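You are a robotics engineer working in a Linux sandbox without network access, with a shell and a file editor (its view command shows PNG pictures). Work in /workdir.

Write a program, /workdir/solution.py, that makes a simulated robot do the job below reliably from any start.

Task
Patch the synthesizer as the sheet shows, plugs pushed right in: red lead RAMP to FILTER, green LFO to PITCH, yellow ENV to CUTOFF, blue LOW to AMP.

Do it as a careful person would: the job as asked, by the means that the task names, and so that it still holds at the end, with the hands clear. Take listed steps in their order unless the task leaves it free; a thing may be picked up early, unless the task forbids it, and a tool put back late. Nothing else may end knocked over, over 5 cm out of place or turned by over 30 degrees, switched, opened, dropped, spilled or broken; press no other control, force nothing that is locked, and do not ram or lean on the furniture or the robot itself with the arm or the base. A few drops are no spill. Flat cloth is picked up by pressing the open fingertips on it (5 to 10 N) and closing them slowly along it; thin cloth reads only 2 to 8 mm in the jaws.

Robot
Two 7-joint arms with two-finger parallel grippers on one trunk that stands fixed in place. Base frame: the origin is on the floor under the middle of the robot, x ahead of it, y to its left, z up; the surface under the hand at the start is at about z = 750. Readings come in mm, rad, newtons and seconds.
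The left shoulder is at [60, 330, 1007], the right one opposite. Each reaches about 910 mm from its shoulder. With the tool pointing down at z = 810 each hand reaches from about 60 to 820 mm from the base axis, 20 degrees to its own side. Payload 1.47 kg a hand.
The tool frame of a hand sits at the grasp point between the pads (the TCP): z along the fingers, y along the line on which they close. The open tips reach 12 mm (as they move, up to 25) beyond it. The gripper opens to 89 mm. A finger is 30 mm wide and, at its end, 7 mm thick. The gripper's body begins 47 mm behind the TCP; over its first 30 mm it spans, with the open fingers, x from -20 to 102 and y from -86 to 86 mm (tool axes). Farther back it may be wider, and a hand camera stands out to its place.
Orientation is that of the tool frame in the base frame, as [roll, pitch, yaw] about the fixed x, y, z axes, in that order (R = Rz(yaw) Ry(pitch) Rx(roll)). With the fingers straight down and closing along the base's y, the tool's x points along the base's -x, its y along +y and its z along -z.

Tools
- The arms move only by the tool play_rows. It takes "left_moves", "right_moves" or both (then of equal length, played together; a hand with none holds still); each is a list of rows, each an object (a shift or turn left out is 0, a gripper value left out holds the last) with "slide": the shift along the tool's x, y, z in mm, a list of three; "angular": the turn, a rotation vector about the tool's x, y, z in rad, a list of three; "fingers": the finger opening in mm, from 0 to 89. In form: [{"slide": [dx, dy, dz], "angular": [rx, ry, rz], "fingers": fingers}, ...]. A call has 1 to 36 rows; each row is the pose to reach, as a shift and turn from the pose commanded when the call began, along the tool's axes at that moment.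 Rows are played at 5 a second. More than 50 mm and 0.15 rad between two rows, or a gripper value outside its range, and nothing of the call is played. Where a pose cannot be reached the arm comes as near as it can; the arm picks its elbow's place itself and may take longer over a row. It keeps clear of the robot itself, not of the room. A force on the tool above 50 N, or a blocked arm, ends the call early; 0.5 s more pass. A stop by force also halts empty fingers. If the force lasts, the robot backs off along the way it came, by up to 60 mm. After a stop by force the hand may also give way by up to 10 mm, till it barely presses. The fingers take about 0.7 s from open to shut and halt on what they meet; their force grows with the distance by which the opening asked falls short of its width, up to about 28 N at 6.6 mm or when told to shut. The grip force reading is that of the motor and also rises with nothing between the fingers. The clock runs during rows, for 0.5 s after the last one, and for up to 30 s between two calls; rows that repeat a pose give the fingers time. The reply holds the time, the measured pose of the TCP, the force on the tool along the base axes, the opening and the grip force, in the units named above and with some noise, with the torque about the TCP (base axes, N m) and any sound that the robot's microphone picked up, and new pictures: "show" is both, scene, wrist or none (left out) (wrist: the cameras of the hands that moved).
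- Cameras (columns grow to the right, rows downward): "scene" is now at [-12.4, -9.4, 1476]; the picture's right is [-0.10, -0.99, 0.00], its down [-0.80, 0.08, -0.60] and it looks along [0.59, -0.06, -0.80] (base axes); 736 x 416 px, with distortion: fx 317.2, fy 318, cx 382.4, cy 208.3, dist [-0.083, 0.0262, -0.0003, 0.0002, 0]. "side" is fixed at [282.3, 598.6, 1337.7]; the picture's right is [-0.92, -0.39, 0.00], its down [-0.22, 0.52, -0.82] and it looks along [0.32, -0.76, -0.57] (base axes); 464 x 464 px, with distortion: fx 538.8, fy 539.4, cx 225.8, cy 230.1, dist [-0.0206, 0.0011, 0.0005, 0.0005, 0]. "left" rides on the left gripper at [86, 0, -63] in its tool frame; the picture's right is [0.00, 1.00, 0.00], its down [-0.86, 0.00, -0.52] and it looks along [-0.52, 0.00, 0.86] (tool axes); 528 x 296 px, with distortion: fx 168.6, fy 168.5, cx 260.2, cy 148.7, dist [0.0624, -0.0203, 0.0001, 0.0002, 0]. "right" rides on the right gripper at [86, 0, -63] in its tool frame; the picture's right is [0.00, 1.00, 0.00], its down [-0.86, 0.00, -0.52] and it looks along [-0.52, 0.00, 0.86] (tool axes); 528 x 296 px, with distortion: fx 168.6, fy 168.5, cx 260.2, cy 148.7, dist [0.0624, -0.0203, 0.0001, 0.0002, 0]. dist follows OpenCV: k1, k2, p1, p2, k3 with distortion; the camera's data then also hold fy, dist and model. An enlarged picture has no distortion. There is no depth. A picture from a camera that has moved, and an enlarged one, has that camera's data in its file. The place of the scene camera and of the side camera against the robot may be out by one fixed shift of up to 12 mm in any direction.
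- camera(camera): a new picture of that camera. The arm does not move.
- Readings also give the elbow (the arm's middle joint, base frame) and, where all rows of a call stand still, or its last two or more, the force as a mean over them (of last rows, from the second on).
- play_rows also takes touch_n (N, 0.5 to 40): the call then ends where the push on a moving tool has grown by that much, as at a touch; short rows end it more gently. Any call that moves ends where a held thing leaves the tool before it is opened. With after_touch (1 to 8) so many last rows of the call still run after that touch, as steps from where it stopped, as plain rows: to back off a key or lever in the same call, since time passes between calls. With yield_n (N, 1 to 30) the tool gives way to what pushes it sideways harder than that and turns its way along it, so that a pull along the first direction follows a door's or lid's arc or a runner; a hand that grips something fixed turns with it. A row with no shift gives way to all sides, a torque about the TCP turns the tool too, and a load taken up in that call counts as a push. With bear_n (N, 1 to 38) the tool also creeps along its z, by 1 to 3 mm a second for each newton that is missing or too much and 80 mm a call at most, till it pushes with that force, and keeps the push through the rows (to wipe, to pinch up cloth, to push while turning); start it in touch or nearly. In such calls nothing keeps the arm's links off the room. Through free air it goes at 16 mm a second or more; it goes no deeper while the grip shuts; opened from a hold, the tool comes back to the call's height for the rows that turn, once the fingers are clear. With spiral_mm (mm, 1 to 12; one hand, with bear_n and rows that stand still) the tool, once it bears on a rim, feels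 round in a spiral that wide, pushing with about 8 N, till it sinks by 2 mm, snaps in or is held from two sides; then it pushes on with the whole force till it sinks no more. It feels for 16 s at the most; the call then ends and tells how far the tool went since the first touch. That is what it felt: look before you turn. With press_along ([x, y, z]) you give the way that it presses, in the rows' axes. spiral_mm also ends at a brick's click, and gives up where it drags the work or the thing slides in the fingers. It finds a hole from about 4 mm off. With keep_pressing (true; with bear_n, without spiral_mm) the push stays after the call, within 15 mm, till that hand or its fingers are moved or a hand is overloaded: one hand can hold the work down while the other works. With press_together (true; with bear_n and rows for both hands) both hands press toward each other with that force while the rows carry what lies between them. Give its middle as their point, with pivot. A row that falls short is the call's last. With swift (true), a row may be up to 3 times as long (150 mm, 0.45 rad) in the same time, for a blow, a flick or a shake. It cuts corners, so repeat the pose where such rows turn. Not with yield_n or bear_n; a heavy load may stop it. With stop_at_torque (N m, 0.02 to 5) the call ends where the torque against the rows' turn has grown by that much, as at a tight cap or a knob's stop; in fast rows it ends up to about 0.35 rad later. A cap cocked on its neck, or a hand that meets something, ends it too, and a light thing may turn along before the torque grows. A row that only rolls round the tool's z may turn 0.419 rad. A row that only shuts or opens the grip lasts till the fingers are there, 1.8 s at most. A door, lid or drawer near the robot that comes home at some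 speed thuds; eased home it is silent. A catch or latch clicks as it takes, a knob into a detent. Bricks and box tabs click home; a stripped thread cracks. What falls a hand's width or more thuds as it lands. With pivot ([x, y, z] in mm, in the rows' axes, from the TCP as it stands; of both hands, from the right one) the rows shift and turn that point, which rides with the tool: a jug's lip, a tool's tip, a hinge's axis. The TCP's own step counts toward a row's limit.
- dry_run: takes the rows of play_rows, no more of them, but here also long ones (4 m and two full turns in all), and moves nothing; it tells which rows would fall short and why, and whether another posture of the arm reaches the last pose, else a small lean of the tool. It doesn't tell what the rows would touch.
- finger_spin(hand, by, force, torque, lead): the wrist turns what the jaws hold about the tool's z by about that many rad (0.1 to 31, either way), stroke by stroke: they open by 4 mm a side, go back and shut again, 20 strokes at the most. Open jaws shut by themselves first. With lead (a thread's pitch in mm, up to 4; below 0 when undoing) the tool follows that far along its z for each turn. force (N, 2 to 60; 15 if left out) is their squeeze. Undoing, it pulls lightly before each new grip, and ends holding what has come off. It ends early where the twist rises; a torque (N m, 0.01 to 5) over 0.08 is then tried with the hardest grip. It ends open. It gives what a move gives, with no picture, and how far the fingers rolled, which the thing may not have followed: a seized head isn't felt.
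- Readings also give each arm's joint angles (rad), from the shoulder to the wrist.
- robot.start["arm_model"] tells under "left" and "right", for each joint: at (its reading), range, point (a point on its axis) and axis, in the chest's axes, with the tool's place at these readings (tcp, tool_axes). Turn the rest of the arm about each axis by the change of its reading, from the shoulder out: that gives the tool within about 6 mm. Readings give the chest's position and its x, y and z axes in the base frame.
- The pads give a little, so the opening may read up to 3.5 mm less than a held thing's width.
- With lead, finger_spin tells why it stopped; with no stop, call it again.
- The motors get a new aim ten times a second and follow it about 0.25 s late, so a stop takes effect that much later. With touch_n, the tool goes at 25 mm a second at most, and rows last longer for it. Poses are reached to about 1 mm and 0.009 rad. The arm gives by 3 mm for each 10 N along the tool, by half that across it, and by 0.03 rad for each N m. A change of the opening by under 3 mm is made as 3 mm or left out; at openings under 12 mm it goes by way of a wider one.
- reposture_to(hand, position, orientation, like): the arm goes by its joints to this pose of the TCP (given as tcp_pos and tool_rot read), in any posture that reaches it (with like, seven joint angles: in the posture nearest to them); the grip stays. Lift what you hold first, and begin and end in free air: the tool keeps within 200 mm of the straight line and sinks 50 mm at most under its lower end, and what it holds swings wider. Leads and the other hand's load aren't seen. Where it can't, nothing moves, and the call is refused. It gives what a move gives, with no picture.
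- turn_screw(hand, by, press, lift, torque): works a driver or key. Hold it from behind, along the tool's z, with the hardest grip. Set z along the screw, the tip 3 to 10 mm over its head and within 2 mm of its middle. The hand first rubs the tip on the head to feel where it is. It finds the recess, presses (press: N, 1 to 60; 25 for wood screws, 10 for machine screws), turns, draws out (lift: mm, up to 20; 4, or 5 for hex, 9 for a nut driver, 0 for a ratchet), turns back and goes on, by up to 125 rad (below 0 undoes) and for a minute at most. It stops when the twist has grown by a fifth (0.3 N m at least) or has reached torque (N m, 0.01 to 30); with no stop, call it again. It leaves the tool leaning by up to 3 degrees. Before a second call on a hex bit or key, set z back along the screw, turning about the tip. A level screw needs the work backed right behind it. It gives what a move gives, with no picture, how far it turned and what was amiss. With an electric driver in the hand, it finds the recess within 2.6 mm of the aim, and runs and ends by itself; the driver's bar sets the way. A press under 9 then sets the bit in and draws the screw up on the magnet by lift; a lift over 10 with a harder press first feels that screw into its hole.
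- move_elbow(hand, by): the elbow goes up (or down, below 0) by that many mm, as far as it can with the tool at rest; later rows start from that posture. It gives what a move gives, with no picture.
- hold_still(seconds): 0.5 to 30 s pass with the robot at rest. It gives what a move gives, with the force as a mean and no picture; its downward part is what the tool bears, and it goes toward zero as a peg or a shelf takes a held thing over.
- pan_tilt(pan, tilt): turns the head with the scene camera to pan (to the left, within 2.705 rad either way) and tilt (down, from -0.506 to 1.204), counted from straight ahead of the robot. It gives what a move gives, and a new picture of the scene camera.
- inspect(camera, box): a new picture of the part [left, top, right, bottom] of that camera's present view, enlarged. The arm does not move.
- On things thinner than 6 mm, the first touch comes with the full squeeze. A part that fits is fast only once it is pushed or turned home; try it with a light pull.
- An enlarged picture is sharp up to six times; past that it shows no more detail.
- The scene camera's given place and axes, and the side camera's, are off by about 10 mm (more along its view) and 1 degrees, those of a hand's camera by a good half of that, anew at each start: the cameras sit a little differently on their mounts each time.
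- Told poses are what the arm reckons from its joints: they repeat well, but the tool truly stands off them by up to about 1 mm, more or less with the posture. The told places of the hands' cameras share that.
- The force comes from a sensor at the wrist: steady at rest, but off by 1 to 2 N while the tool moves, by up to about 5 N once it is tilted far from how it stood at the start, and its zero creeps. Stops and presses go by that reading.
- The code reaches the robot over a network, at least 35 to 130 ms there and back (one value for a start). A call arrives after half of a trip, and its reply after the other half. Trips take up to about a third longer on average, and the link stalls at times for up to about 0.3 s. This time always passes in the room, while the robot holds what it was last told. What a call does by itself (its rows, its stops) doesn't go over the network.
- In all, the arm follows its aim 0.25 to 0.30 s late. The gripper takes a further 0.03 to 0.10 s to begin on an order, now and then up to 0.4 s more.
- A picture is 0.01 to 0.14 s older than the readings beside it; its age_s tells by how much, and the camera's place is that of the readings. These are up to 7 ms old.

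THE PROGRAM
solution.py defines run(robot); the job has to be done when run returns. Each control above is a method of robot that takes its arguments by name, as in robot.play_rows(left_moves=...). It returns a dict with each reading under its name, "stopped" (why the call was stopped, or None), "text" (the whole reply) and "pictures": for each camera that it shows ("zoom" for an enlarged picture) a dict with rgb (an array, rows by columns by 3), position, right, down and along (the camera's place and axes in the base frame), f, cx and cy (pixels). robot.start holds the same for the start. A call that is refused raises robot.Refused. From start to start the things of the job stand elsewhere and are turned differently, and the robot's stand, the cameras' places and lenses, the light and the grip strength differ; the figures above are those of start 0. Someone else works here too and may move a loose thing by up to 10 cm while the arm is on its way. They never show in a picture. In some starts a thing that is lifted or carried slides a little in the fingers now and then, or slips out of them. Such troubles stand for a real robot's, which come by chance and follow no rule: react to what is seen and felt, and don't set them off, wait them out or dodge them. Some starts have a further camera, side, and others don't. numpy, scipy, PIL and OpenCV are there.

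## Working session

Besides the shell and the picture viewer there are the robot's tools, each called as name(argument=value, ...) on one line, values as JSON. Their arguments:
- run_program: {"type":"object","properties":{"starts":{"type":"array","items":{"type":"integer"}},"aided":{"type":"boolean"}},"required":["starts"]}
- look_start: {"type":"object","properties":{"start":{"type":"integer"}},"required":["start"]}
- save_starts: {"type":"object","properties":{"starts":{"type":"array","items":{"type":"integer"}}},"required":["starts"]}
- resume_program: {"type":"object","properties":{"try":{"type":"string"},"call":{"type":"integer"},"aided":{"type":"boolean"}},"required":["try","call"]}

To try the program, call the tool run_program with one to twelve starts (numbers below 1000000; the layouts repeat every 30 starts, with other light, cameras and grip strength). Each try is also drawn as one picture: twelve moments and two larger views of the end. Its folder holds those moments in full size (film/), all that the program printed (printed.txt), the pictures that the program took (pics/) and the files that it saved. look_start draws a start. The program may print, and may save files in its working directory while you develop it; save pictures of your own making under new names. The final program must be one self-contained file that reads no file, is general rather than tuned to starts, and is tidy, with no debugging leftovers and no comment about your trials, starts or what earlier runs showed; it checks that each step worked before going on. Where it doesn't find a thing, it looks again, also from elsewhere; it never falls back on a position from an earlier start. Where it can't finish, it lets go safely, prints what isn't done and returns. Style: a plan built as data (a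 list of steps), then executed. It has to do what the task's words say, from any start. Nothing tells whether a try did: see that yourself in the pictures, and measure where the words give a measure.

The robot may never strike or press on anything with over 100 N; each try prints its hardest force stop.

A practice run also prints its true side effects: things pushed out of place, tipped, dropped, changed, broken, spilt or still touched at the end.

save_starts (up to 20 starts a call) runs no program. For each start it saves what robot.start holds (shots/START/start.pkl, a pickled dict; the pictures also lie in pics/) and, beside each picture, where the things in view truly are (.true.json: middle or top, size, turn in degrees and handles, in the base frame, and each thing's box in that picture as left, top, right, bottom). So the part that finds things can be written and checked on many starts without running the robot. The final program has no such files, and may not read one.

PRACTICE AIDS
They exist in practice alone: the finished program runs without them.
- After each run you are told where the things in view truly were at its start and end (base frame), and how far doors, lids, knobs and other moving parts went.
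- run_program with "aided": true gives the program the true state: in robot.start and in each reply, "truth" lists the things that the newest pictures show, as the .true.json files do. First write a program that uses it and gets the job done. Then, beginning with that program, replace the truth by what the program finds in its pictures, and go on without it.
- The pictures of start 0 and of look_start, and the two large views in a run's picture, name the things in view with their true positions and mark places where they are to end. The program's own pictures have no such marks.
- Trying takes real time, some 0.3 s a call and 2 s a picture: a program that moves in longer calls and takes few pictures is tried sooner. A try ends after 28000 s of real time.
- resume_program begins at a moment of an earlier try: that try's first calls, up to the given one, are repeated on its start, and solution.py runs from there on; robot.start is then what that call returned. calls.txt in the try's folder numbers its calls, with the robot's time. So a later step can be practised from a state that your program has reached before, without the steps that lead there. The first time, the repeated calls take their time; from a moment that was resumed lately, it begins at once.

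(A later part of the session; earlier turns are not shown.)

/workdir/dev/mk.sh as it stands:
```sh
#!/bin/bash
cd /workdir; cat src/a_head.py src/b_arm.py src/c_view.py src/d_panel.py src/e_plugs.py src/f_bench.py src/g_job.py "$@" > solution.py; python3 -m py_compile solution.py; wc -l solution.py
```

run_program(starts=[204,205,206,207,208,209,210,211,212,213,214,215], aided=true)

```text
start 204: the program ran to its end; ended at 908 s after 399 calls; force stops 0; side effects: none; picture: runs/034_start204/film.png
truly, at the start (base frame, mm): red patch lead middle [725.0, 110.0, 753.0]; red plug middle [604.0, 162.0, 757.0], turned 76.0 degrees; red plug middle [594.0, 121.0, 757.0], turned 76.0 degrees; green patch lead middle [527.0, -102.0, 753.0]; green plug middle [403.0, -58.0, 757.0], turned 79.0 degrees; green plug middle [395.0, -99.0, 757.0], turned 79.0 degrees; yellow patch lead middle [549.0, -256.0, 753.0]; yellow plug middle [420.0, -282.0, 757.0], turned 110.0 degrees; yellow plug middle [435.0, -321.0, 757.0], turned 110.0 degrees; blue patch lead middle [705.0, -398.0, 753.0]; blue plug middle [590.0, -372.0, 757.0], turned 86.0 degrees; blue plug middle [587.0, -413.0, 757.0], turned 86.0 degrees; synthesizer tune knob middle [642.0, -36.0, 814.0], turned to 135.0 degrees (shut 0.0, open 270.0); synthesizer speed knob middle [643.0, -92.0, 814.0], turned to 135.0 degrees (shut 0.0, open 270.0); patch synthesizer middle [588.0, -121.0, 779.0], turned -88.0 degrees; synthesizer decay knob middle [645.0, -148.0, 814.0], turned to 135.0 degrees (shut 0.0, open 270.0)
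truly, at the end (base frame, mm): red patch lead middle [603.0, -110.0, 881.0]; red plug middle [538.0, -79.0, 813.0], turned 1.0 degrees; red plug middle [584.0, -32.0, 813.0], turned 97.0 degrees; green patch lead middle [580.0, -137.0, 863.0]; green plug middle [536.0, -34.0, 813.0], turned 2.0 degrees; green plug middle [588.0, -122.0, 813.0], turned 139.0 degrees; yellow patch lead middle [569.0, -101.0, 893.0]; yellow plug middle [590.0, -167.0, 813.0], turned 118.0 degrees; yellow plug middle [542.0, -169.0, 813.0], turned -179.0 degrees; blue patch lead middle [561.0, -167.0, 900.0]; blue plug middle [592.0, -212.0, 813.0], turned 150.0 degrees; blue plug middle [544.0, -214.0, 813.0], turned -178.0 degrees
truly, parts that move: synthesizer tune knob turns from 0 (shut) to 270 (open) degrees: 135 at the start, 135 to 135 on the way, 135 at the end; synthesizer speed knob turns from 0 (shut) to 270 (open) degrees: 135 at the start, 135 to 135 on the way, 135 at the end; synthesizer decay knob turns from 0 (shut) to 270 (open) degrees: 135 at the start, 135 to 135 on the way, 135 at the end; synthesizer level knob turns from 0 (shut) to 270 (open) degrees: 135 at the start, 135 to 135 on the way, 135 at the end
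push a green plug into PITCH: the right hand cannot reach its goal
The synthesizer is patched.

start 205: the program ran to its end; ended at 756 s after 320 calls; force stops 0; side effects: none; picture: runs/034_start205/film.png
truly, at the start (base frame, mm): red patch lead middle [829.0, 370.0, 753.0]; red plug middle [698.0, 387.0, 757.0], turned 92.0 degrees; red plug middle [700.0, 345.0, 757.0], turned 92.0 degrees; green patch lead middle [774.0, 280.0, 753.0]; green plug middle [643.0, 272.0, 757.0], turned 103.0 degrees; green plug middle [652.0, 231.0, 757.0], turned 103.0 degrees; yellow patch lead middle [775.0, -118.0, 753.0]; yellow plug middle [659.0, -94.0, 757.0], turned 79.0 degrees; yellow plug middle [651.0, -135.0, 757.0], turned 79.0 degrees; blue patch lead middle [604.0, -158.0, 753.0]; blue plug middle [481.0, -107.0, 757.0], turned 81.0 degrees; blue plug middle [475.0, -149.0, 757.0], turned 81.0 degrees; synthesizer tune knob middle [691.0, 148.0, 814.0], turned to 135.0 degrees (shut 0.0, open 270.0); patch synthesizer middle [634.0, 65.0, 779.0], turned -90.0 degrees; synthesizer speed knob middle [690.0, 92.0, 814.0], turned to 135.0 degrees (shut 0.0, open 270.0); synthesizer decay knob middle [690.0, 36.0, 814.0], turned to 135.0 degrees (shut 0.0, open 270.0)
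truly, at the end (base frame, mm): red patch lead middle [660.0, 89.0, 851.0]; red plug middle [635.0, 155.0, 813.0], turned -66.0 degrees; red plug middle [586.0, 110.0, 813.0], turned 115.0 degrees; green patch lead middle [654.0, 118.0, 921.0]; green plug middle [587.0, 155.0, 813.0], turned 3.0 degrees; green plug middle [634.0, 65.0, 813.0], turned 154.0 degrees; yellow patch lead middle [653.0, 46.0, 867.0]; yellow plug middle [586.0, 20.0, 813.0], turned 177.0 degrees; yellow plug middle [634.0, 20.0, 813.0], turned -97.0 degrees; blue patch lead middle [631.0, 38.0, 891.0]; blue plug middle [586.0, -25.0, 813.0], turned -170.0 degrees; blue plug middle [633.0, -25.0, 813.0], turned -83.0 degrees
truly, parts that move: synthesizer tune knob turns from 0 (shut) to 270 (open) degrees: 135 at the start, 135 to 135 on the way, 135 at the end; synthesizer speed knob turns from 0 (shut) to 270 (open) degrees: 135 at the start, 135 to 135 on the way, 135 at the end; synthesizer decay knob turns from 0 (shut) to 270 (open) degrees: 135 at the start, 135 to 135 on the way, 135 at the end; synthesizer level knob turns from 0 (shut) to 270 (open) degrees: 135 at the start, 135 to 135 on the way, 135 at the end
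The synthesizer is patched.

start 206: the program ran to its end; ended at 724 s after 320 calls; force stops 0; side effects: none; picture: runs/034_start206/film.png
truly, at the start (base frame, mm): red patch lead middle [584.0, 290.0, 753.0]; red plug middle [453.0, 280.0, 757.0], turned 103.0 degrees; red plug middle [463.0, 240.0, 757.0], turned 103.0 degrees; green patch lead middle [724.0, 113.0, 753.0]; green plug middle [615.0, 184.0, 757.0], turned 63.0 degrees; green plug middle [596.0, 147.0, 757.0], turned 63.0 degrees; yellow patch lead middle [576.0, -236.0, 753.0]; yellow plug middle [452.0, -190.0, 757.0], turned 79.0 degrees; yellow plug middle [444.0, -231.0, 757.0], turned 79.0 degrees; blue patch lead middle [520.0, -339.0, 753.0]; blue plug middle [400.0, -285.0, 757.0], turned 75.0 degrees; blue plug middle [389.0, -325.0, 757.0], turned 75.0 degrees; synthesizer level knob middle [584.0, -108.0, 814.0], turned to 135.0 degrees (shut 0.0, open 270.0); synthesizer decay knob middle [584.0, -52.0, 814.0], turned to 135.0 degrees (shut 0.0, open 270.0); synthesizer tune knob middle [586.0, 60.0, 814.0], turned to 135.0 degrees (shut 0.0, open 270.0); patch synthesizer middle [529.0, -23.0, 779.0], turned -91.0 degrees
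truly, at the end (base frame, mm): red patch lead middle [552.0, -3.0, 885.0]; red plug middle [481.0, 22.0, 813.0], turned -7.0 degrees; red plug middle [530.0, 67.0, 813.0], turned 113.0 degrees; green patch lead middle [551.0, 30.0, 917.0]; green plug middle [482.0, 67.0, 813.0], turned -9.0 degrees; green plug middle [529.0, -23.0, 813.0], turned 161.0 degrees; yellow patch lead middle [505.0, -1.0, 891.0]; yellow plug middle [528.0, -68.0, 813.0], turned 118.0 degrees; yellow plug middle [480.0, -68.0, 813.0], turned -169.0 degrees; blue patch lead middle [521.0, -49.0, 891.0]; blue plug middle [480.0, -113.0, 813.0], turned -166.0 degrees; blue plug middle [527.0, -113.0, 813.0], turned -83.0 degrees
truly, parts that move: synthesizer level knob turns from 0 (shut) to 270 (open) degrees: 135 at the start, 135 to 135 on the way, 135 at the end; synthesizer decay knob turns from 0 (shut) to 270 (open) degrees: 135 at the start, 135 to 135 on the way, 135 at the end; synthesizer tune knob turns from 0 (shut) to 270 (open) degrees: 135 at the start, 135 to 135 on the way, 135 at the end; synthesizer speed knob turns from 0 (shut) to 270 (open) degrees: 135 at the start, 135 to 135 on the way, 135 at the end
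The synthesizer is patched.

start 207: the program ran to its end; ended at 718 s after 323 calls; force stops 0; side effects: none; picture: runs/034_start207/film.png
truly, at the start (base frame, mm): red patch lead middle [494.0, 162.0, 753.0]; red plug middle [379.0, 97.0, 757.0], turned 129.0 degrees; red plug middle [406.0, 64.0, 757.0], turned 129.0 degrees; green patch lead middle [674.0, 151.0, 753.0]; green plug middle [542.0, 149.0, 757.0], turned 100.0 degrees; green plug middle [549.0, 108.0, 757.0], turned 100.0 degrees; yellow patch lead middle [618.0, -268.0, 753.0]; yellow plug middle [488.0, -244.0, 757.0], turned 89.0 degrees; yellow plug middle [487.0, -286.0, 757.0], turned 89.0 degrees; blue patch lead middle [538.0, -327.0, 753.0]; blue plug middle [406.0, -353.0, 757.0], turned 123.0 degrees; blue plug middle [429.0, -389.0, 757.0], turned 123.0 degrees; synthesizer level knob middle [628.0, -153.0, 814.0], turned to 135.0 degrees (shut 0.0, open 270.0); synthesizer decay knob middle [620.0, -98.0, 814.0], turned to 135.0 degrees (shut 0.0, open 270.0); patch synthesizer middle [561.0, -78.0, 779.0], turned -82.0 degrees; synthesizer tune knob middle [604.0, 13.0, 814.0], turned to 135.0 degrees (shut 0.0, open 270.0)
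truly, at the end (base frame, mm): red patch lead middle [588.0, -19.0, 897.0]; red plug middle [507.0, -40.0, 813.0], turned 5.0 degrees; red plug middle [548.0, 11.0, 813.0], turned 48.0 degrees; green patch lead middle [588.0, -30.0, 898.0]; green plug middle [501.0, 5.0, 813.0], turned 1.0 degrees; green plug middle [561.0, -78.0, 813.0], turned 162.0 degrees; yellow patch lead middle [535.0, -58.0, 887.0]; yellow plug middle [567.0, -122.0, 813.0], turned 127.0 degrees; yellow plug middle [520.0, -129.0, 813.0], turned -165.0 degrees; blue patch lead middle [539.0, -104.0, 887.0]; blue plug middle [573.0, -167.0, 812.0], turned 103.0 degrees; blue plug middle [526.0, -173.0, 813.0], turned -167.0 degrees
truly, parts that move: synthesizer level knob turns from 0 (shut) to 270 (open) degrees: 135 at the start, 135 to 135 on the way, 135 at the end; synthesizer decay knob turns from 0 (shut) to 270 (open) degrees: 135 at the start, 135 to 135 on the way, 135 at the end; synthesizer tune knob turns from 0 (shut) to 270 (open) degrees: 135 at the start, 135 to 135 on the way, 135 at the end; synthesizer speed knob turns from 0 (shut) to 270 (open) degrees: 135 at the start, 135 to 135 on the way, 135 at the end
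The synthesizer is patched.

start 208: the program ran to its end; ended at 1102 s after 466 calls; force stops 0; side effects: none; picture: runs/034_start208/film.png
truly, at the start (base frame, mm): red patch lead middle [725.0, 268.0, 753.0]; red plug middle [599.0, 305.0, 757.0], turned 83.0 degrees; red plug middle [594.0, 263.0, 757.0], turned 83.0 degrees; green patch lead middle [659.0, 84.0, 753.0]; green plug middle [560.0, 171.0, 757.0], turned 58.0 degrees; green plug middle [538.0, 136.0, 758.0], turned 58.0 degrees; yellow patch lead middle [569.0, -204.0, 753.0]; yellow plug middle [446.0, -158.0, 757.0], turned 78.0 degrees; yellow plug middle [437.0, -199.0, 757.0], turned 78.0 degrees; blue patch lead middle [724.0, -291.0, 753.0]; blue plug middle [613.0, -332.0, 757.0], turned 122.0 degrees; blue plug middle [635.0, -367.0, 757.0], turned 122.0 degrees; synthesizer level knob middle [686.0, -119.0, 814.0], turned to 135.0 degrees (shut 0.0, open 270.0); patch synthesizer middle [628.0, -36.0, 779.0], turned -89.0 degrees; synthesizer decay knob middle [685.0, -63.0, 814.0], turned to 135.0 degrees (shut 0.0, open 270.0); synthesizer speed knob middle [683.0, -7.0, 814.0], turned to 135.0 degrees (shut 0.0, open 270.0)
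truly, at the end (base frame, mm): red patch lead middle [650.0, -24.0, 879.0]; red plug middle [626.0, 49.0, 813.0], turned -93.0 degrees; red plug middle [579.0, 2.0, 813.0], turned 8.0 degrees; green patch lead middle [602.0, 4.0, 836.0]; green plug middle [629.0, -41.0, 813.0], turned -81.0 degrees; green plug middle [578.0, 47.0, 813.0], turned 86.0 degrees; yellow patch lead middle [642.0, -31.0, 889.0]; yellow plug middle [582.0, -88.0, 813.0], turned 179.0 degrees; yellow plug middle [630.0, -86.0, 813.0], turned -83.0 degrees; blue patch lead middle [579.0, -79.0, 887.0]; blue plug middle [631.0, -131.0, 813.0], turned 95.0 degrees; blue plug middle [583.0, -133.0, 813.0], turned -178.0 degrees
truly, parts that move: synthesizer level knob turns from 0 (shut) to 270 (open) degrees: 135 at the start, 135 to 135 on the way, 135 at the end; synthesizer decay knob turns from 0 (shut) to 270 (open) degrees: 135 at the start, 135 to 135 on the way, 135 at the end; synthesizer speed knob turns from 0 (shut) to 270 (open) degrees: 135 at the start, 135 to 135 on the way, 135 at the end; synthesizer tune knob turns from 0 (shut) to 270 (open) degrees: 135 at the start, 135 to 135 on the way, 135 at the end
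push a green plug into PITCH: the cord is caught
push a green plug into PITCH: the green plug did not snap into PITCH
The synthesizer is patched.

start 209: the program ran to its end; ended at 762 s after 321 calls; force stops 0; side effects: none; picture: runs/034_start209/film.png
truly, at the start (base frame, mm): red patch lead middle [672.0, 294.0, 753.0]; red plug middle [544.0, 262.0, 757.0], turned 114.0 degrees; red plug middle [561.0, 223.0, 757.0], turned 114.0 degrees; green patch lead middle [619.0, 119.0, 753.0]; green plug middle [494.0, 124.0, 757.0], turned 85.0 degrees; green plug middle [490.0, 83.0, 757.0], turned 85.0 degrees; yellow patch lead middle [672.0, -194.0, 753.0]; yellow plug middle [539.0, -186.0, 757.0], turned 106.0 degrees; yellow plug middle [550.0, -227.0, 757.0], turned 106.0 degrees; blue patch lead middle [753.0, -332.0, 753.0]; blue plug middle [623.0, -312.0, 757.0], turned 91.0 degrees; blue plug middle [623.0, -354.0, 757.0], turned 91.0 degrees; synthesizer level knob middle [737.0, -125.0, 814.0], turned to 135.0 degrees (shut 0.0, open 270.0); patch synthesizer middle [687.0, -37.0, 779.0], turned -94.0 degrees; synthesizer decay knob middle [741.0, -69.0, 814.0], turned to 135.0 degrees (shut 0.0, open 270.0)
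truly, at the end (base frame, mm): red patch lead middle [707.0, -17.0, 897.0]; red plug middle [643.0, 11.0, 813.0], turned 8.0 degrees; red plug middle [694.0, 53.0, 813.0], turned 50.0 degrees; green patch lead middle [729.0, 25.0, 879.0]; green plug middle [646.0, 56.0, 813.0], turned 30.0 degrees; green plug middle [688.0, -37.0, 813.0], turned 159.0 degrees; yellow patch lead middle [672.0, -16.0, 893.0]; yellow plug middle [684.0, -82.0, 813.0], turned 119.0 degrees; yellow plug middle [636.0, -78.0, 813.0], turned 179.0 degrees; blue patch lead middle [657.0, -58.0, 893.0]; blue plug middle [681.0, -127.0, 813.0], turned 118.0 degrees; blue plug middle [633.0, -123.0, 813.0], turned -174.0 degrees
truly, parts that move: synthesizer level knob turns from 0 (shut) to 270 (open) degrees: 135 at the start, 135 to 135 on the way, 135 at the end; synthesizer decay knob turns from 0 (shut) to 270 (open) degrees: 135 at the start, 135 to 135 on the way, 135 at the end; synthesizer tune knob turns from 0 (shut) to 270 (open) degrees: 135 at the start, 135 to 135 on the way, 135 at the end; synthesizer speed knob turns from 0 (shut) to 270 (open) degrees: 135 at the start, 135 to 135 on the way, 135 at the end
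The synthesizer is patched.

start 210: the program ran to its end; ended at 746 s after 324 calls; force stops 0; side effects: none; picture: runs/034_start210/film.png
truly, at the start (base frame, mm): red patch lead middle [630.0, 198.0, 753.0]; red plug middle [500.0, 211.0, 757.0], turned 94.0 degrees; red plug middle [502.0, 170.0, 757.0], turned 94.0 degrees; green patch lead middle [491.0, 71.0, 753.0]; green plug middle [379.0, 50.0, 757.0], turned 89.0 degrees; green plug middle [378.0, 8.0, 757.0], turned 89.0 degrees; yellow patch lead middle [658.0, -267.0, 753.0]; yellow plug middle [530.0, -249.0, 757.0], turned 90.0 degrees; yellow plug middle [530.0, -291.0, 757.0], turned 90.0 degrees; blue patch lead middle [694.0, -401.0, 753.0]; blue plug middle [571.0, -355.0, 757.0], turned 78.0 degrees; blue plug middle [562.0, -396.0, 757.0], turned 79.0 degrees; synthesizer tune knob middle [580.0, -8.0, 814.0], turned to 135.0 degrees (shut 0.0, open 270.0); synthesizer speed knob middle [581.0, -64.0, 814.0], turned to 135.0 degrees (shut 0.0, open 270.0); synthesizer level knob middle [581.0, -176.0, 814.0], turned to 135.0 degrees (shut 0.0, open 270.0); synthesizer decay knob middle [581.0, -120.0, 814.0], turned to 135.0 degrees (shut 0.0, open 270.0)
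truly, at the end (base frame, mm): red patch lead middle [536.0, -75.0, 900.0]; red plug middle [477.0, -47.0, 813.0], turned -5.0 degrees; red plug middle [524.0, -2.0, 813.0], turned 47.0 degrees; green patch lead middle [548.0, -43.0, 879.0]; green plug middle [476.0, -2.0, 813.0], turned -4.0 degrees; green plug middle [525.0, -92.0, 813.0], turned 152.0 degrees; yellow patch lead middle [487.0, -74.0, 890.0]; yellow plug middle [525.0, -137.0, 813.0], turned 130.0 degrees; yellow plug middle [477.0, -137.0, 813.0], turned -169.0 degrees; blue patch lead middle [495.0, -117.0, 896.0]; blue plug middle [525.0, -182.0, 813.0], turned 114.0 degrees; blue plug middle [477.0, -182.0, 813.0], turned -163.0 degrees; synthesizer level knob middle [581.0, -176.0, 814.0], turned to 135.0 degrees (shut 0.0, open 270.0)
truly, parts that move: synthesizer tune knob turns from 0 (shut) to 270 (open) degrees: 135 at the start, 135 to 135 on the way, 135 at the end; synthesizer speed knob turns from 0 (shut) to 270 (open) degrees: 135 at the start, 135 to 135 on the way, 135 at the end; synthesizer level knob turns from 0 (shut) to 270 (open) degrees: 135 at the start, 135 to 135 on the way, 135 at the end; synthesizer decay knob turns from 0 (shut) to 270 (open) degrees: 135 at the start, 135 to 135 on the way, 135 at the end
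The synthesizer is patched.

start 211: the program ran to its end; ended at 774 s after 330 calls; force stops 0; side effects: none; picture: runs/034_start211/film.png
truly, at the start (base frame, mm): red patch lead middle [504.0, 188.0, 753.0]; red plug middle [387.0, 127.0, 757.0], turned 127.0 degrees; red plug middle [412.0, 94.0, 757.0], turned 127.0 degrees; green patch lead middle [766.0, 59.0, 753.0]; green plug middle [637.0, 87.0, 757.0], turned 87.0 degrees; green plug middle [635.0, 45.0, 757.0], turned 87.0 degrees; yellow patch lead middle [513.0, -323.0, 753.0]; yellow plug middle [399.0, -257.0, 757.0], turned 69.0 degrees; yellow plug middle [384.0, -296.0, 757.0], turned 69.0 degrees; blue patch lead middle [647.0, -471.0, 753.0]; blue plug middle [527.0, -416.0, 757.0], turned 74.0 degrees; blue plug middle [516.0, -456.0, 757.0], turned 74.0 degrees; synthesizer level knob middle [597.0, -221.0, 814.0], turned to 135.0 degrees (shut 0.0, open 270.0); synthesizer decay knob middle [596.0, -166.0, 814.0], turned to 135.0 degrees (shut 0.0, open 270.0); patch synthesizer middle [539.0, -139.0, 779.0], turned -88.0 degrees; synthesizer tune knob middle [592.0, -54.0, 814.0], turned to 135.0 degrees (shut 0.0, open 270.0)
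truly, at the end (base frame, mm): red patch lead middle [562.0, -119.0, 883.0]; red plug middle [536.0, -49.0, 813.0], turned -109.0 degrees; red plug middle [490.0, -96.0, 813.0], turned 4.0 degrees; green patch lead middle [560.0, -87.0, 916.0]; green plug middle [488.0, -51.0, 813.0], turned -14.0 degrees; green plug middle [539.0, -139.0, 813.0], turned 161.0 degrees; yellow patch lead middle [513.0, -118.0, 892.0]; yellow plug middle [540.0, -184.0, 813.0], turned 132.0 degrees; yellow plug middle [492.0, -186.0, 813.0], turned -167.0 degrees; blue patch lead middle [508.0, -166.0, 898.0]; blue plug middle [542.0, -229.0, 813.0], turned 128.0 degrees; blue plug middle [494.0, -230.0, 813.0], turned -159.0 degrees; synthesizer level knob middle [597.0, -221.0, 814.0], turned to 135.0 degrees (shut 0.0, open 270.0); synthesizer decay knob middle [596.0, -165.0, 814.0], turned to 135.0 degrees (shut 0.0, open 270.0)
truly, parts that move: synthesizer level knob turns from 0 (shut) to 270 (open) degrees: 135 at the start, 135 to 135 on the way, 135 at the end; synthesizer decay knob turns from 0 (shut) to 270 (open) degrees: 135 at the start, 135 to 135 on the way, 135 at the end; synthesizer tune knob turns from 0 (shut) to 270 (open) degrees: 135 at the start, 135 to 135 on the way, 135 at the end; synthesizer speed knob turns from 0 (shut) to 270 (open) degrees: 135 at the start, 135 to 135 on the way, 135 at the end
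The synthesizer is patched.

start 212: the program ran to its end; ended at 795 s after 339 calls; force stops 0; side effects: none; picture: runs/034_start212/film.png
truly, at the start (base frame, mm): red patch lead middle [563.0, 264.0, 753.0]; red plug middle [431.0, 261.0, 757.0], turned 101.0 degrees; red plug middle [439.0, 220.0, 757.0], turned 101.0 degrees; green patch lead middle [769.0, 203.0, 753.0]; green plug middle [644.0, 242.0, 757.0], turned 82.0 degrees; green plug middle [638.0, 201.0, 757.0], turned 82.0 degrees; yellow patch lead middle [728.0, -166.0, 761.0]; yellow plug middle [598.0, -143.0, 757.0], turned 93.0 degrees; yellow plug middle [601.0, -187.0, 757.0], turned 94.0 degrees; blue patch lead middle [584.0, -158.0, 753.0]; blue plug middle [463.0, -208.0, 757.0], turned 122.0 degrees; blue plug middle [485.0, -244.0, 757.0], turned 122.0 degrees; synthesizer tune knob middle [666.0, 103.0, 814.0], turned to 135.0 degrees (shut 0.0, open 270.0); synthesizer speed knob middle [666.0, 47.0, 814.0], turned to 135.0 degrees (shut 0.0, open 270.0); patch synthesizer middle [609.0, 20.0, 779.0], turned -91.0 degrees; synthesizer decay knob middle [665.0, -9.0, 814.0], turned to 135.0 degrees (shut 0.0, open 270.0)
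truly, at the end (base frame, mm): red patch lead middle [632.0, 42.0, 886.0]; red plug middle [609.0, 111.0, 813.0], turned -99.0 degrees; red plug middle [561.0, 66.0, 813.0], turned 6.0 degrees; green patch lead middle [632.0, 70.0, 918.0]; green plug middle [561.0, 111.0, 813.0], turned 9.0 degrees; green plug middle [608.0, 21.0, 813.0], turned 158.0 degrees; yellow patch lead middle [575.0, 42.0, 891.0]; yellow plug middle [608.0, -24.0, 813.0], turned 119.0 degrees; yellow plug middle [560.0, -24.0, 813.0], turned -171.0 degrees; blue patch lead middle [612.0, -14.0, 899.0]; blue plug middle [560.0, -69.0, 813.0], turned -163.0 degrees; blue plug middle [608.0, -69.0, 813.0], turned -87.0 degrees
truly, parts that move: synthesizer tune knob turns from 0 (shut) to 270 (open) degrees: 135 at the start, 135 to 135 on the way, 135 at the end; synthesizer speed knob turns from 0 (shut) to 270 (open) degrees: 135 at the start, 135 to 135 on the way, 135 at the end; synthesizer decay knob turns from 0 (shut) to 270 (open) degrees: 135 at the start, 135 to 135 on the way, 135 at the end; synthesizer level knob turns from 0 (shut) to 270 (open) degrees: 135 at the start, 135 to 135 on the way, 135 at the end
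The synthesizer is patched.

start 213: the program ran to its end; ended at 748 s after 335 calls; force stops 0; side effects: none; picture: runs/034_start213/film.png
truly, at the start (base frame, mm): red patch lead middle [575.0, 212.0, 753.0]; red plug middle [445.0, 235.0, 757.0], turned 89.0 degrees; red plug middle [445.0, 193.0, 757.0], turned 89.0 degrees; green patch lead middle [593.0, 127.0, 753.0]; green plug middle [475.0, 151.0, 757.0], turned 72.0 degrees; green plug middle [462.0, 111.0, 757.0], turned 72.0 degrees; yellow patch lead middle [563.0, -115.0, 753.0]; yellow plug middle [444.0, -172.0, 757.0], turned 124.0 degrees; yellow plug middle [467.0, -206.0, 757.0], turned 124.0 degrees; blue patch lead middle [596.0, -297.0, 753.0]; blue plug middle [469.0, -264.0, 757.0], turned 85.0 degrees; blue plug middle [465.0, -306.0, 757.0], turned 85.0 degrees; synthesizer level knob middle [658.0, -113.0, 814.0], turned to 135.0 degrees (shut 0.0, open 270.0); synthesizer decay knob middle [662.0, -58.0, 814.0], turned to 135.0 degrees (shut 0.0, open 270.0); patch synthesizer middle [608.0, -25.0, 779.0], turned -94.0 degrees; synthesizer tune knob middle [670.0, 54.0, 814.0], turned to 135.0 degrees (shut 0.0, open 270.0)
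truly, at the end (base frame, mm): red patch lead middle [636.0, 15.0, 905.0]; red plug middle [563.0, 25.0, 813.0], turned 3.0 degrees; red plug middle [614.0, 66.0, 813.0], turned 36.0 degrees; green patch lead middle [650.0, 6.0, 888.0]; green plug middle [607.0, -24.0, 813.0], turned -42.0 degrees; green plug middle [566.0, 70.0, 813.0], turned 10.0 degrees; yellow patch lead middle [599.0, -6.0, 898.0]; yellow plug middle [556.0, -65.0, 813.0], turned -169.0 degrees; yellow plug middle [604.0, -68.0, 813.0], turned -105.0 degrees; blue patch lead middle [573.0, -45.0, 894.0]; blue plug middle [600.0, -113.0, 813.0], turned 106.0 degrees; blue plug middle [552.0, -110.0, 813.0], turned -161.0 degrees
truly, parts that move: synthesizer level knob turns from 0 (shut) to 270 (open) degrees: 135 at the start, 135 to 135 on the way, 135 at the end; synthesizer decay knob turns from 0 (shut) to 270 (open) degrees: 135 at the start, 135 to 135 on the way, 135 at the end; synthesizer tune knob turns from 0 (shut) to 270 (open) degrees: 135 at the start, 135 to 135 on the way, 135 at the end; synthesizer speed knob turns from 0 (shut) to 270 (open) degrees: 135 at the start, 135 to 135 on the way, 135 at the end
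The synthesizer is patched.

start 214: the program ran to its end; ended at 759 s after 327 calls; force stops 0; side effects: none; picture: runs/034_start214/film.png
truly, at the start (base frame, mm): red patch lead middle [608.0, 323.0, 753.0]; red plug middle [476.0, 315.0, 757.0], turned 103.0 degrees; red plug middle [486.0, 274.0, 757.0], turned 103.0 degrees; green patch lead middle [615.0, 201.0, 753.0]; green plug middle [486.0, 227.0, 757.0], turned 88.0 degrees; green plug middle [484.0, 185.0, 757.0], turned 88.0 degrees; yellow patch lead middle [661.0, -166.0, 753.0]; yellow plug middle [536.0, -146.0, 757.0], turned 88.0 degrees; yellow plug middle [534.0, -188.0, 757.0], turned 88.0 degrees; blue patch lead middle [520.0, -304.0, 753.0]; blue plug middle [410.0, -232.0, 757.0], turned 66.0 degrees; blue plug middle [393.0, -270.0, 757.0], turned 66.0 degrees; synthesizer level knob middle [595.0, -70.0, 814.0], turned to 135.0 degrees (shut 0.0, open 270.0); synthesizer decay knob middle [602.0, -14.0, 814.0], turned to 135.0 degrees (shut 0.0, open 270.0); patch synthesizer middle [549.0, 20.0, 779.0], turned -97.0 degrees; synthesizer speed knob middle [608.0, 42.0, 814.0], turned to 135.0 degrees (shut 0.0, open 270.0)
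truly, at the end (base frame, mm): red patch lead middle [572.0, 73.0, 918.0]; red plug middle [507.0, 71.0, 813.0], turned -12.0 degrees; red plug middle [560.0, 110.0, 813.0], turned 47.0 degrees; green patch lead middle [581.0, 55.0, 912.0]; green plug middle [512.0, 115.0, 813.0], turned 6.0 degrees; green plug middle [549.0, 20.0, 813.0], turned 144.0 degrees; yellow patch lead middle [524.0, 40.0, 893.0]; yellow plug middle [544.0, -24.0, 813.0], turned 116.0 degrees; yellow plug middle [497.0, -19.0, 813.0], turned -172.0 degrees; blue patch lead middle [529.0, -3.0, 897.0]; blue plug middle [491.0, -64.0, 813.0], turned -169.0 degrees; blue plug middle [539.0, -69.0, 813.0], turned -103.0 degrees
truly, parts that move: synthesizer level knob turns from 0 (shut) to 270 (open) degrees: 135 at the start, 135 to 135 on the way, 135 at the end; synthesizer decay knob turns from 0 (shut) to 270 (open) degrees: 135 at the start, 135 to 135 on the way, 135 at the end; synthesizer speed knob turns from 0 (shut) to 270 (open) degrees: 135 at the start, 135 to 135 on the way, 135 at the end; synthesizer tune knob turns from 0 (shut) to 270 (open) degrees: 135 at the start, 135 to 135 on the way, 135 at the end
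The synthesizer is patched.

start 215: the program ran to its end; ended at 844 s after 351 calls; force stops 0; side effects: none; picture: runs/034_start215/film.png
truly, at the start (base frame, mm): red patch lead middle [623.0, 289.0, 753.0]; red plug middle [494.0, 317.0, 757.0], turned 87.0 degrees; red plug middle [492.0, 275.0, 757.0], turned 87.0 degrees; green patch lead middle [610.0, 141.0, 753.0]; green plug middle [481.0, 117.0, 757.0], turned 110.0 degrees; green plug middle [495.0, 78.0, 757.0], turned 110.0 degrees; yellow patch lead middle [631.0, -130.0, 753.0]; yellow plug middle [502.0, -97.0, 757.0], turned 94.0 degrees; yellow plug middle [504.0, -139.0, 757.0], turned 94.0 degrees; blue patch lead middle [736.0, -340.0, 753.0]; blue plug middle [627.0, -267.0, 757.0], turned 66.0 degrees; blue plug middle [610.0, -305.0, 757.0], turned 66.0 degrees; synthesizer level knob middle [716.0, -71.0, 814.0], turned to 135.0 degrees (shut 0.0, open 270.0); synthesizer decay knob middle [724.0, -16.0, 814.0], turned to 135.0 degrees (shut 0.0, open 270.0); patch synthesizer middle [672.0, 19.0, 779.0], turned -97.0 degrees; synthesizer speed knob middle [731.0, 40.0, 814.0], turned to 135.0 degrees (shut 0.0, open 270.0)
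truly, at the end (base frame, mm): red patch lead middle [681.0, 50.0, 918.0]; red plug middle [629.0, 70.0, 813.0], turned 0.0 degrees; red plug middle [682.0, 108.0, 813.0], turned 29.0 degrees; green patch lead middle [685.0, 29.0, 918.0]; green plug middle [634.0, 114.0, 813.0], turned 28.0 degrees; green plug middle [671.0, 19.0, 813.0], turned 139.0 degrees; yellow patch lead middle [669.0, 32.0, 904.0]; yellow plug middle [617.0, -20.0, 813.0], turned 177.0 degrees; yellow plug middle [665.0, -26.0, 813.0], turned -75.0 degrees; blue patch lead middle [640.0, -2.0, 895.0]; blue plug middle [659.0, -70.0, 813.0], turned 122.0 degrees; blue plug middle [612.0, -64.0, 813.0], turned -174.0 degrees
truly, parts that move: synthesizer level knob turns from 0 (shut) to 270 (open) degrees: 135 at the start, 135 to 135 on the way, 135 at the end; synthesizer decay knob turns from 0 (shut) to 270 (open) degrees: 135 at the start, 135 to 135 on the way, 135 at the end; synthesizer speed knob turns from 0 (shut) to 270 (open) degrees: 135 at the start, 135 to 135 on the way, 135 at the end; synthesizer tune knob turns from 0 (shut) to 270 (open) degrees: 135 at the start, 135 to 135 on the way, 135 at the end
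The synthesizer is patched.
```

```bash
cd /workdir; dev/mk.sh; tmp/o.sh 034_204 034_208 | cut -c1-220; python3 tmp/teth.py 034; awk 'length>120' solution.py | wc -l; python3 -m pyflakes solution.py 2>&1 | head; grep -n -i -E "debug|trial|start [0-9]|truth|pickle|open\(" solution.py
```

```text
1787 solution.py
#### 034_204
36 FILTER l L9 (599,162) lay(355,11) az-98 t3 h(1,0,18) ok
75 RAMP r L-25 RELOC(388,-19) put(340,67,781)
102 RAMP r L9 (335,70) az-45 t1 h(0,3,19) ok
134 PITCH l L9 (390,-100) CAUGHT | 153 the right hand cannot reach its goal
158 PITCH l L9 (398,-58) CAUGHT tip True -84.0 lay(333,-39) az-90 t3 h(0,1,18) ok
211 LFO l L9 (367,-40) az23 t1 h(-1,0,20) ok
242 CUTOFF r L9 (429,-324) CAUGHT tip True -84.0 lay(338,-177) az90 t1 h(0,0,19) ok
294 ENV r L15 (352,-190) az75 J? J? J? t1 CORD h(0,0,19) ok
330 AMP r L9 (580,-414) lay(338,-222) az90 t1 h(0,-1,19) ok
367 LOW r L15 (405,-201) az82 t1 CORD h(-2,4,20) ok | 399 !! The synthesizer is patched.
#### 034_208
36 FILTER l L9 (589,264) lay(375,2) az-90 t1 h(0,0,13) ok
75 RAMP l L9 (440,8) az-83 t1 h(-1,1,20) ok
106 PITCH l L15 (556,174) CAUGHT CAUGHT CAUGHT CAUGHT tip False -84.0 CAUGHT CAUGHT CAUGHT tip False 86.0 | 167 the cord is caught
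172 PITCH l L15 (653,111) CAUGHT CAUGHT tip True -84.0 lay(372,42) az-75 sw39 0.44 J? J? J? tX CORD h(0,0,23) [224: 825.1 NO] R put(474,195,831) | 234 the green plug did not snap into PITCH
239 PITCH | 242 pinch [578.9  46.6 807.5] 0 None
247 PITCH l L9 (504,202) lay(382,104) az-105 J? t3 CORD h(2,2,18) ok
288 LFO l L9 (459,158) az15 t1 h(-1,0,19) ok
321 CUTOFF r L9 (441,-158) lay(378,-94) az90 t1 h(1,0,14) ok
360 ENV r L9 (435,-101) az75 t1 h(0,0,12) ok
392 AMP r L9 (630,-371) lay(379,-139) az90 t1 h(1,-1,18) ok
432 LOW r L9 (397,-150) az68 t1 h(0,-3,18) ok | 465 !! The synthesizer is patched.
034 RAMP 204:193>252v 205:96>198v 206:147>243v 207:150>211v 208:91>233v 209:119>145v 210:155>171v 211:97>235v 212:99>222v 213:126>126v 214:166>237v 215:156>282v
034 LFO 204:124>174 205:135>273v 206:143>233v 207:148>164v 208:126>216v 209:112>259v 210:120>226v 211:143>235v 212:132>239v 213:85>268v 214:132>184v 215:124>272v
034 ENV 204:138>206v 205:103>268v 206:147>260v 207:147>262v 208:98>296v 209:134>253v 210:137>253v 211:158>235v 212:113>289v 213:154>246v 214:126>211v 215:98>146
034 LOW 204:95>168v 205:90>144 206:126>159v 207:140>180v 208:136>219v 209:136>243v 210:157>276v 211:135>295v 212:125>235v 213:156>160v 214:108>148v 215:150>256v
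0
python3.13: No module named pyflakes
```

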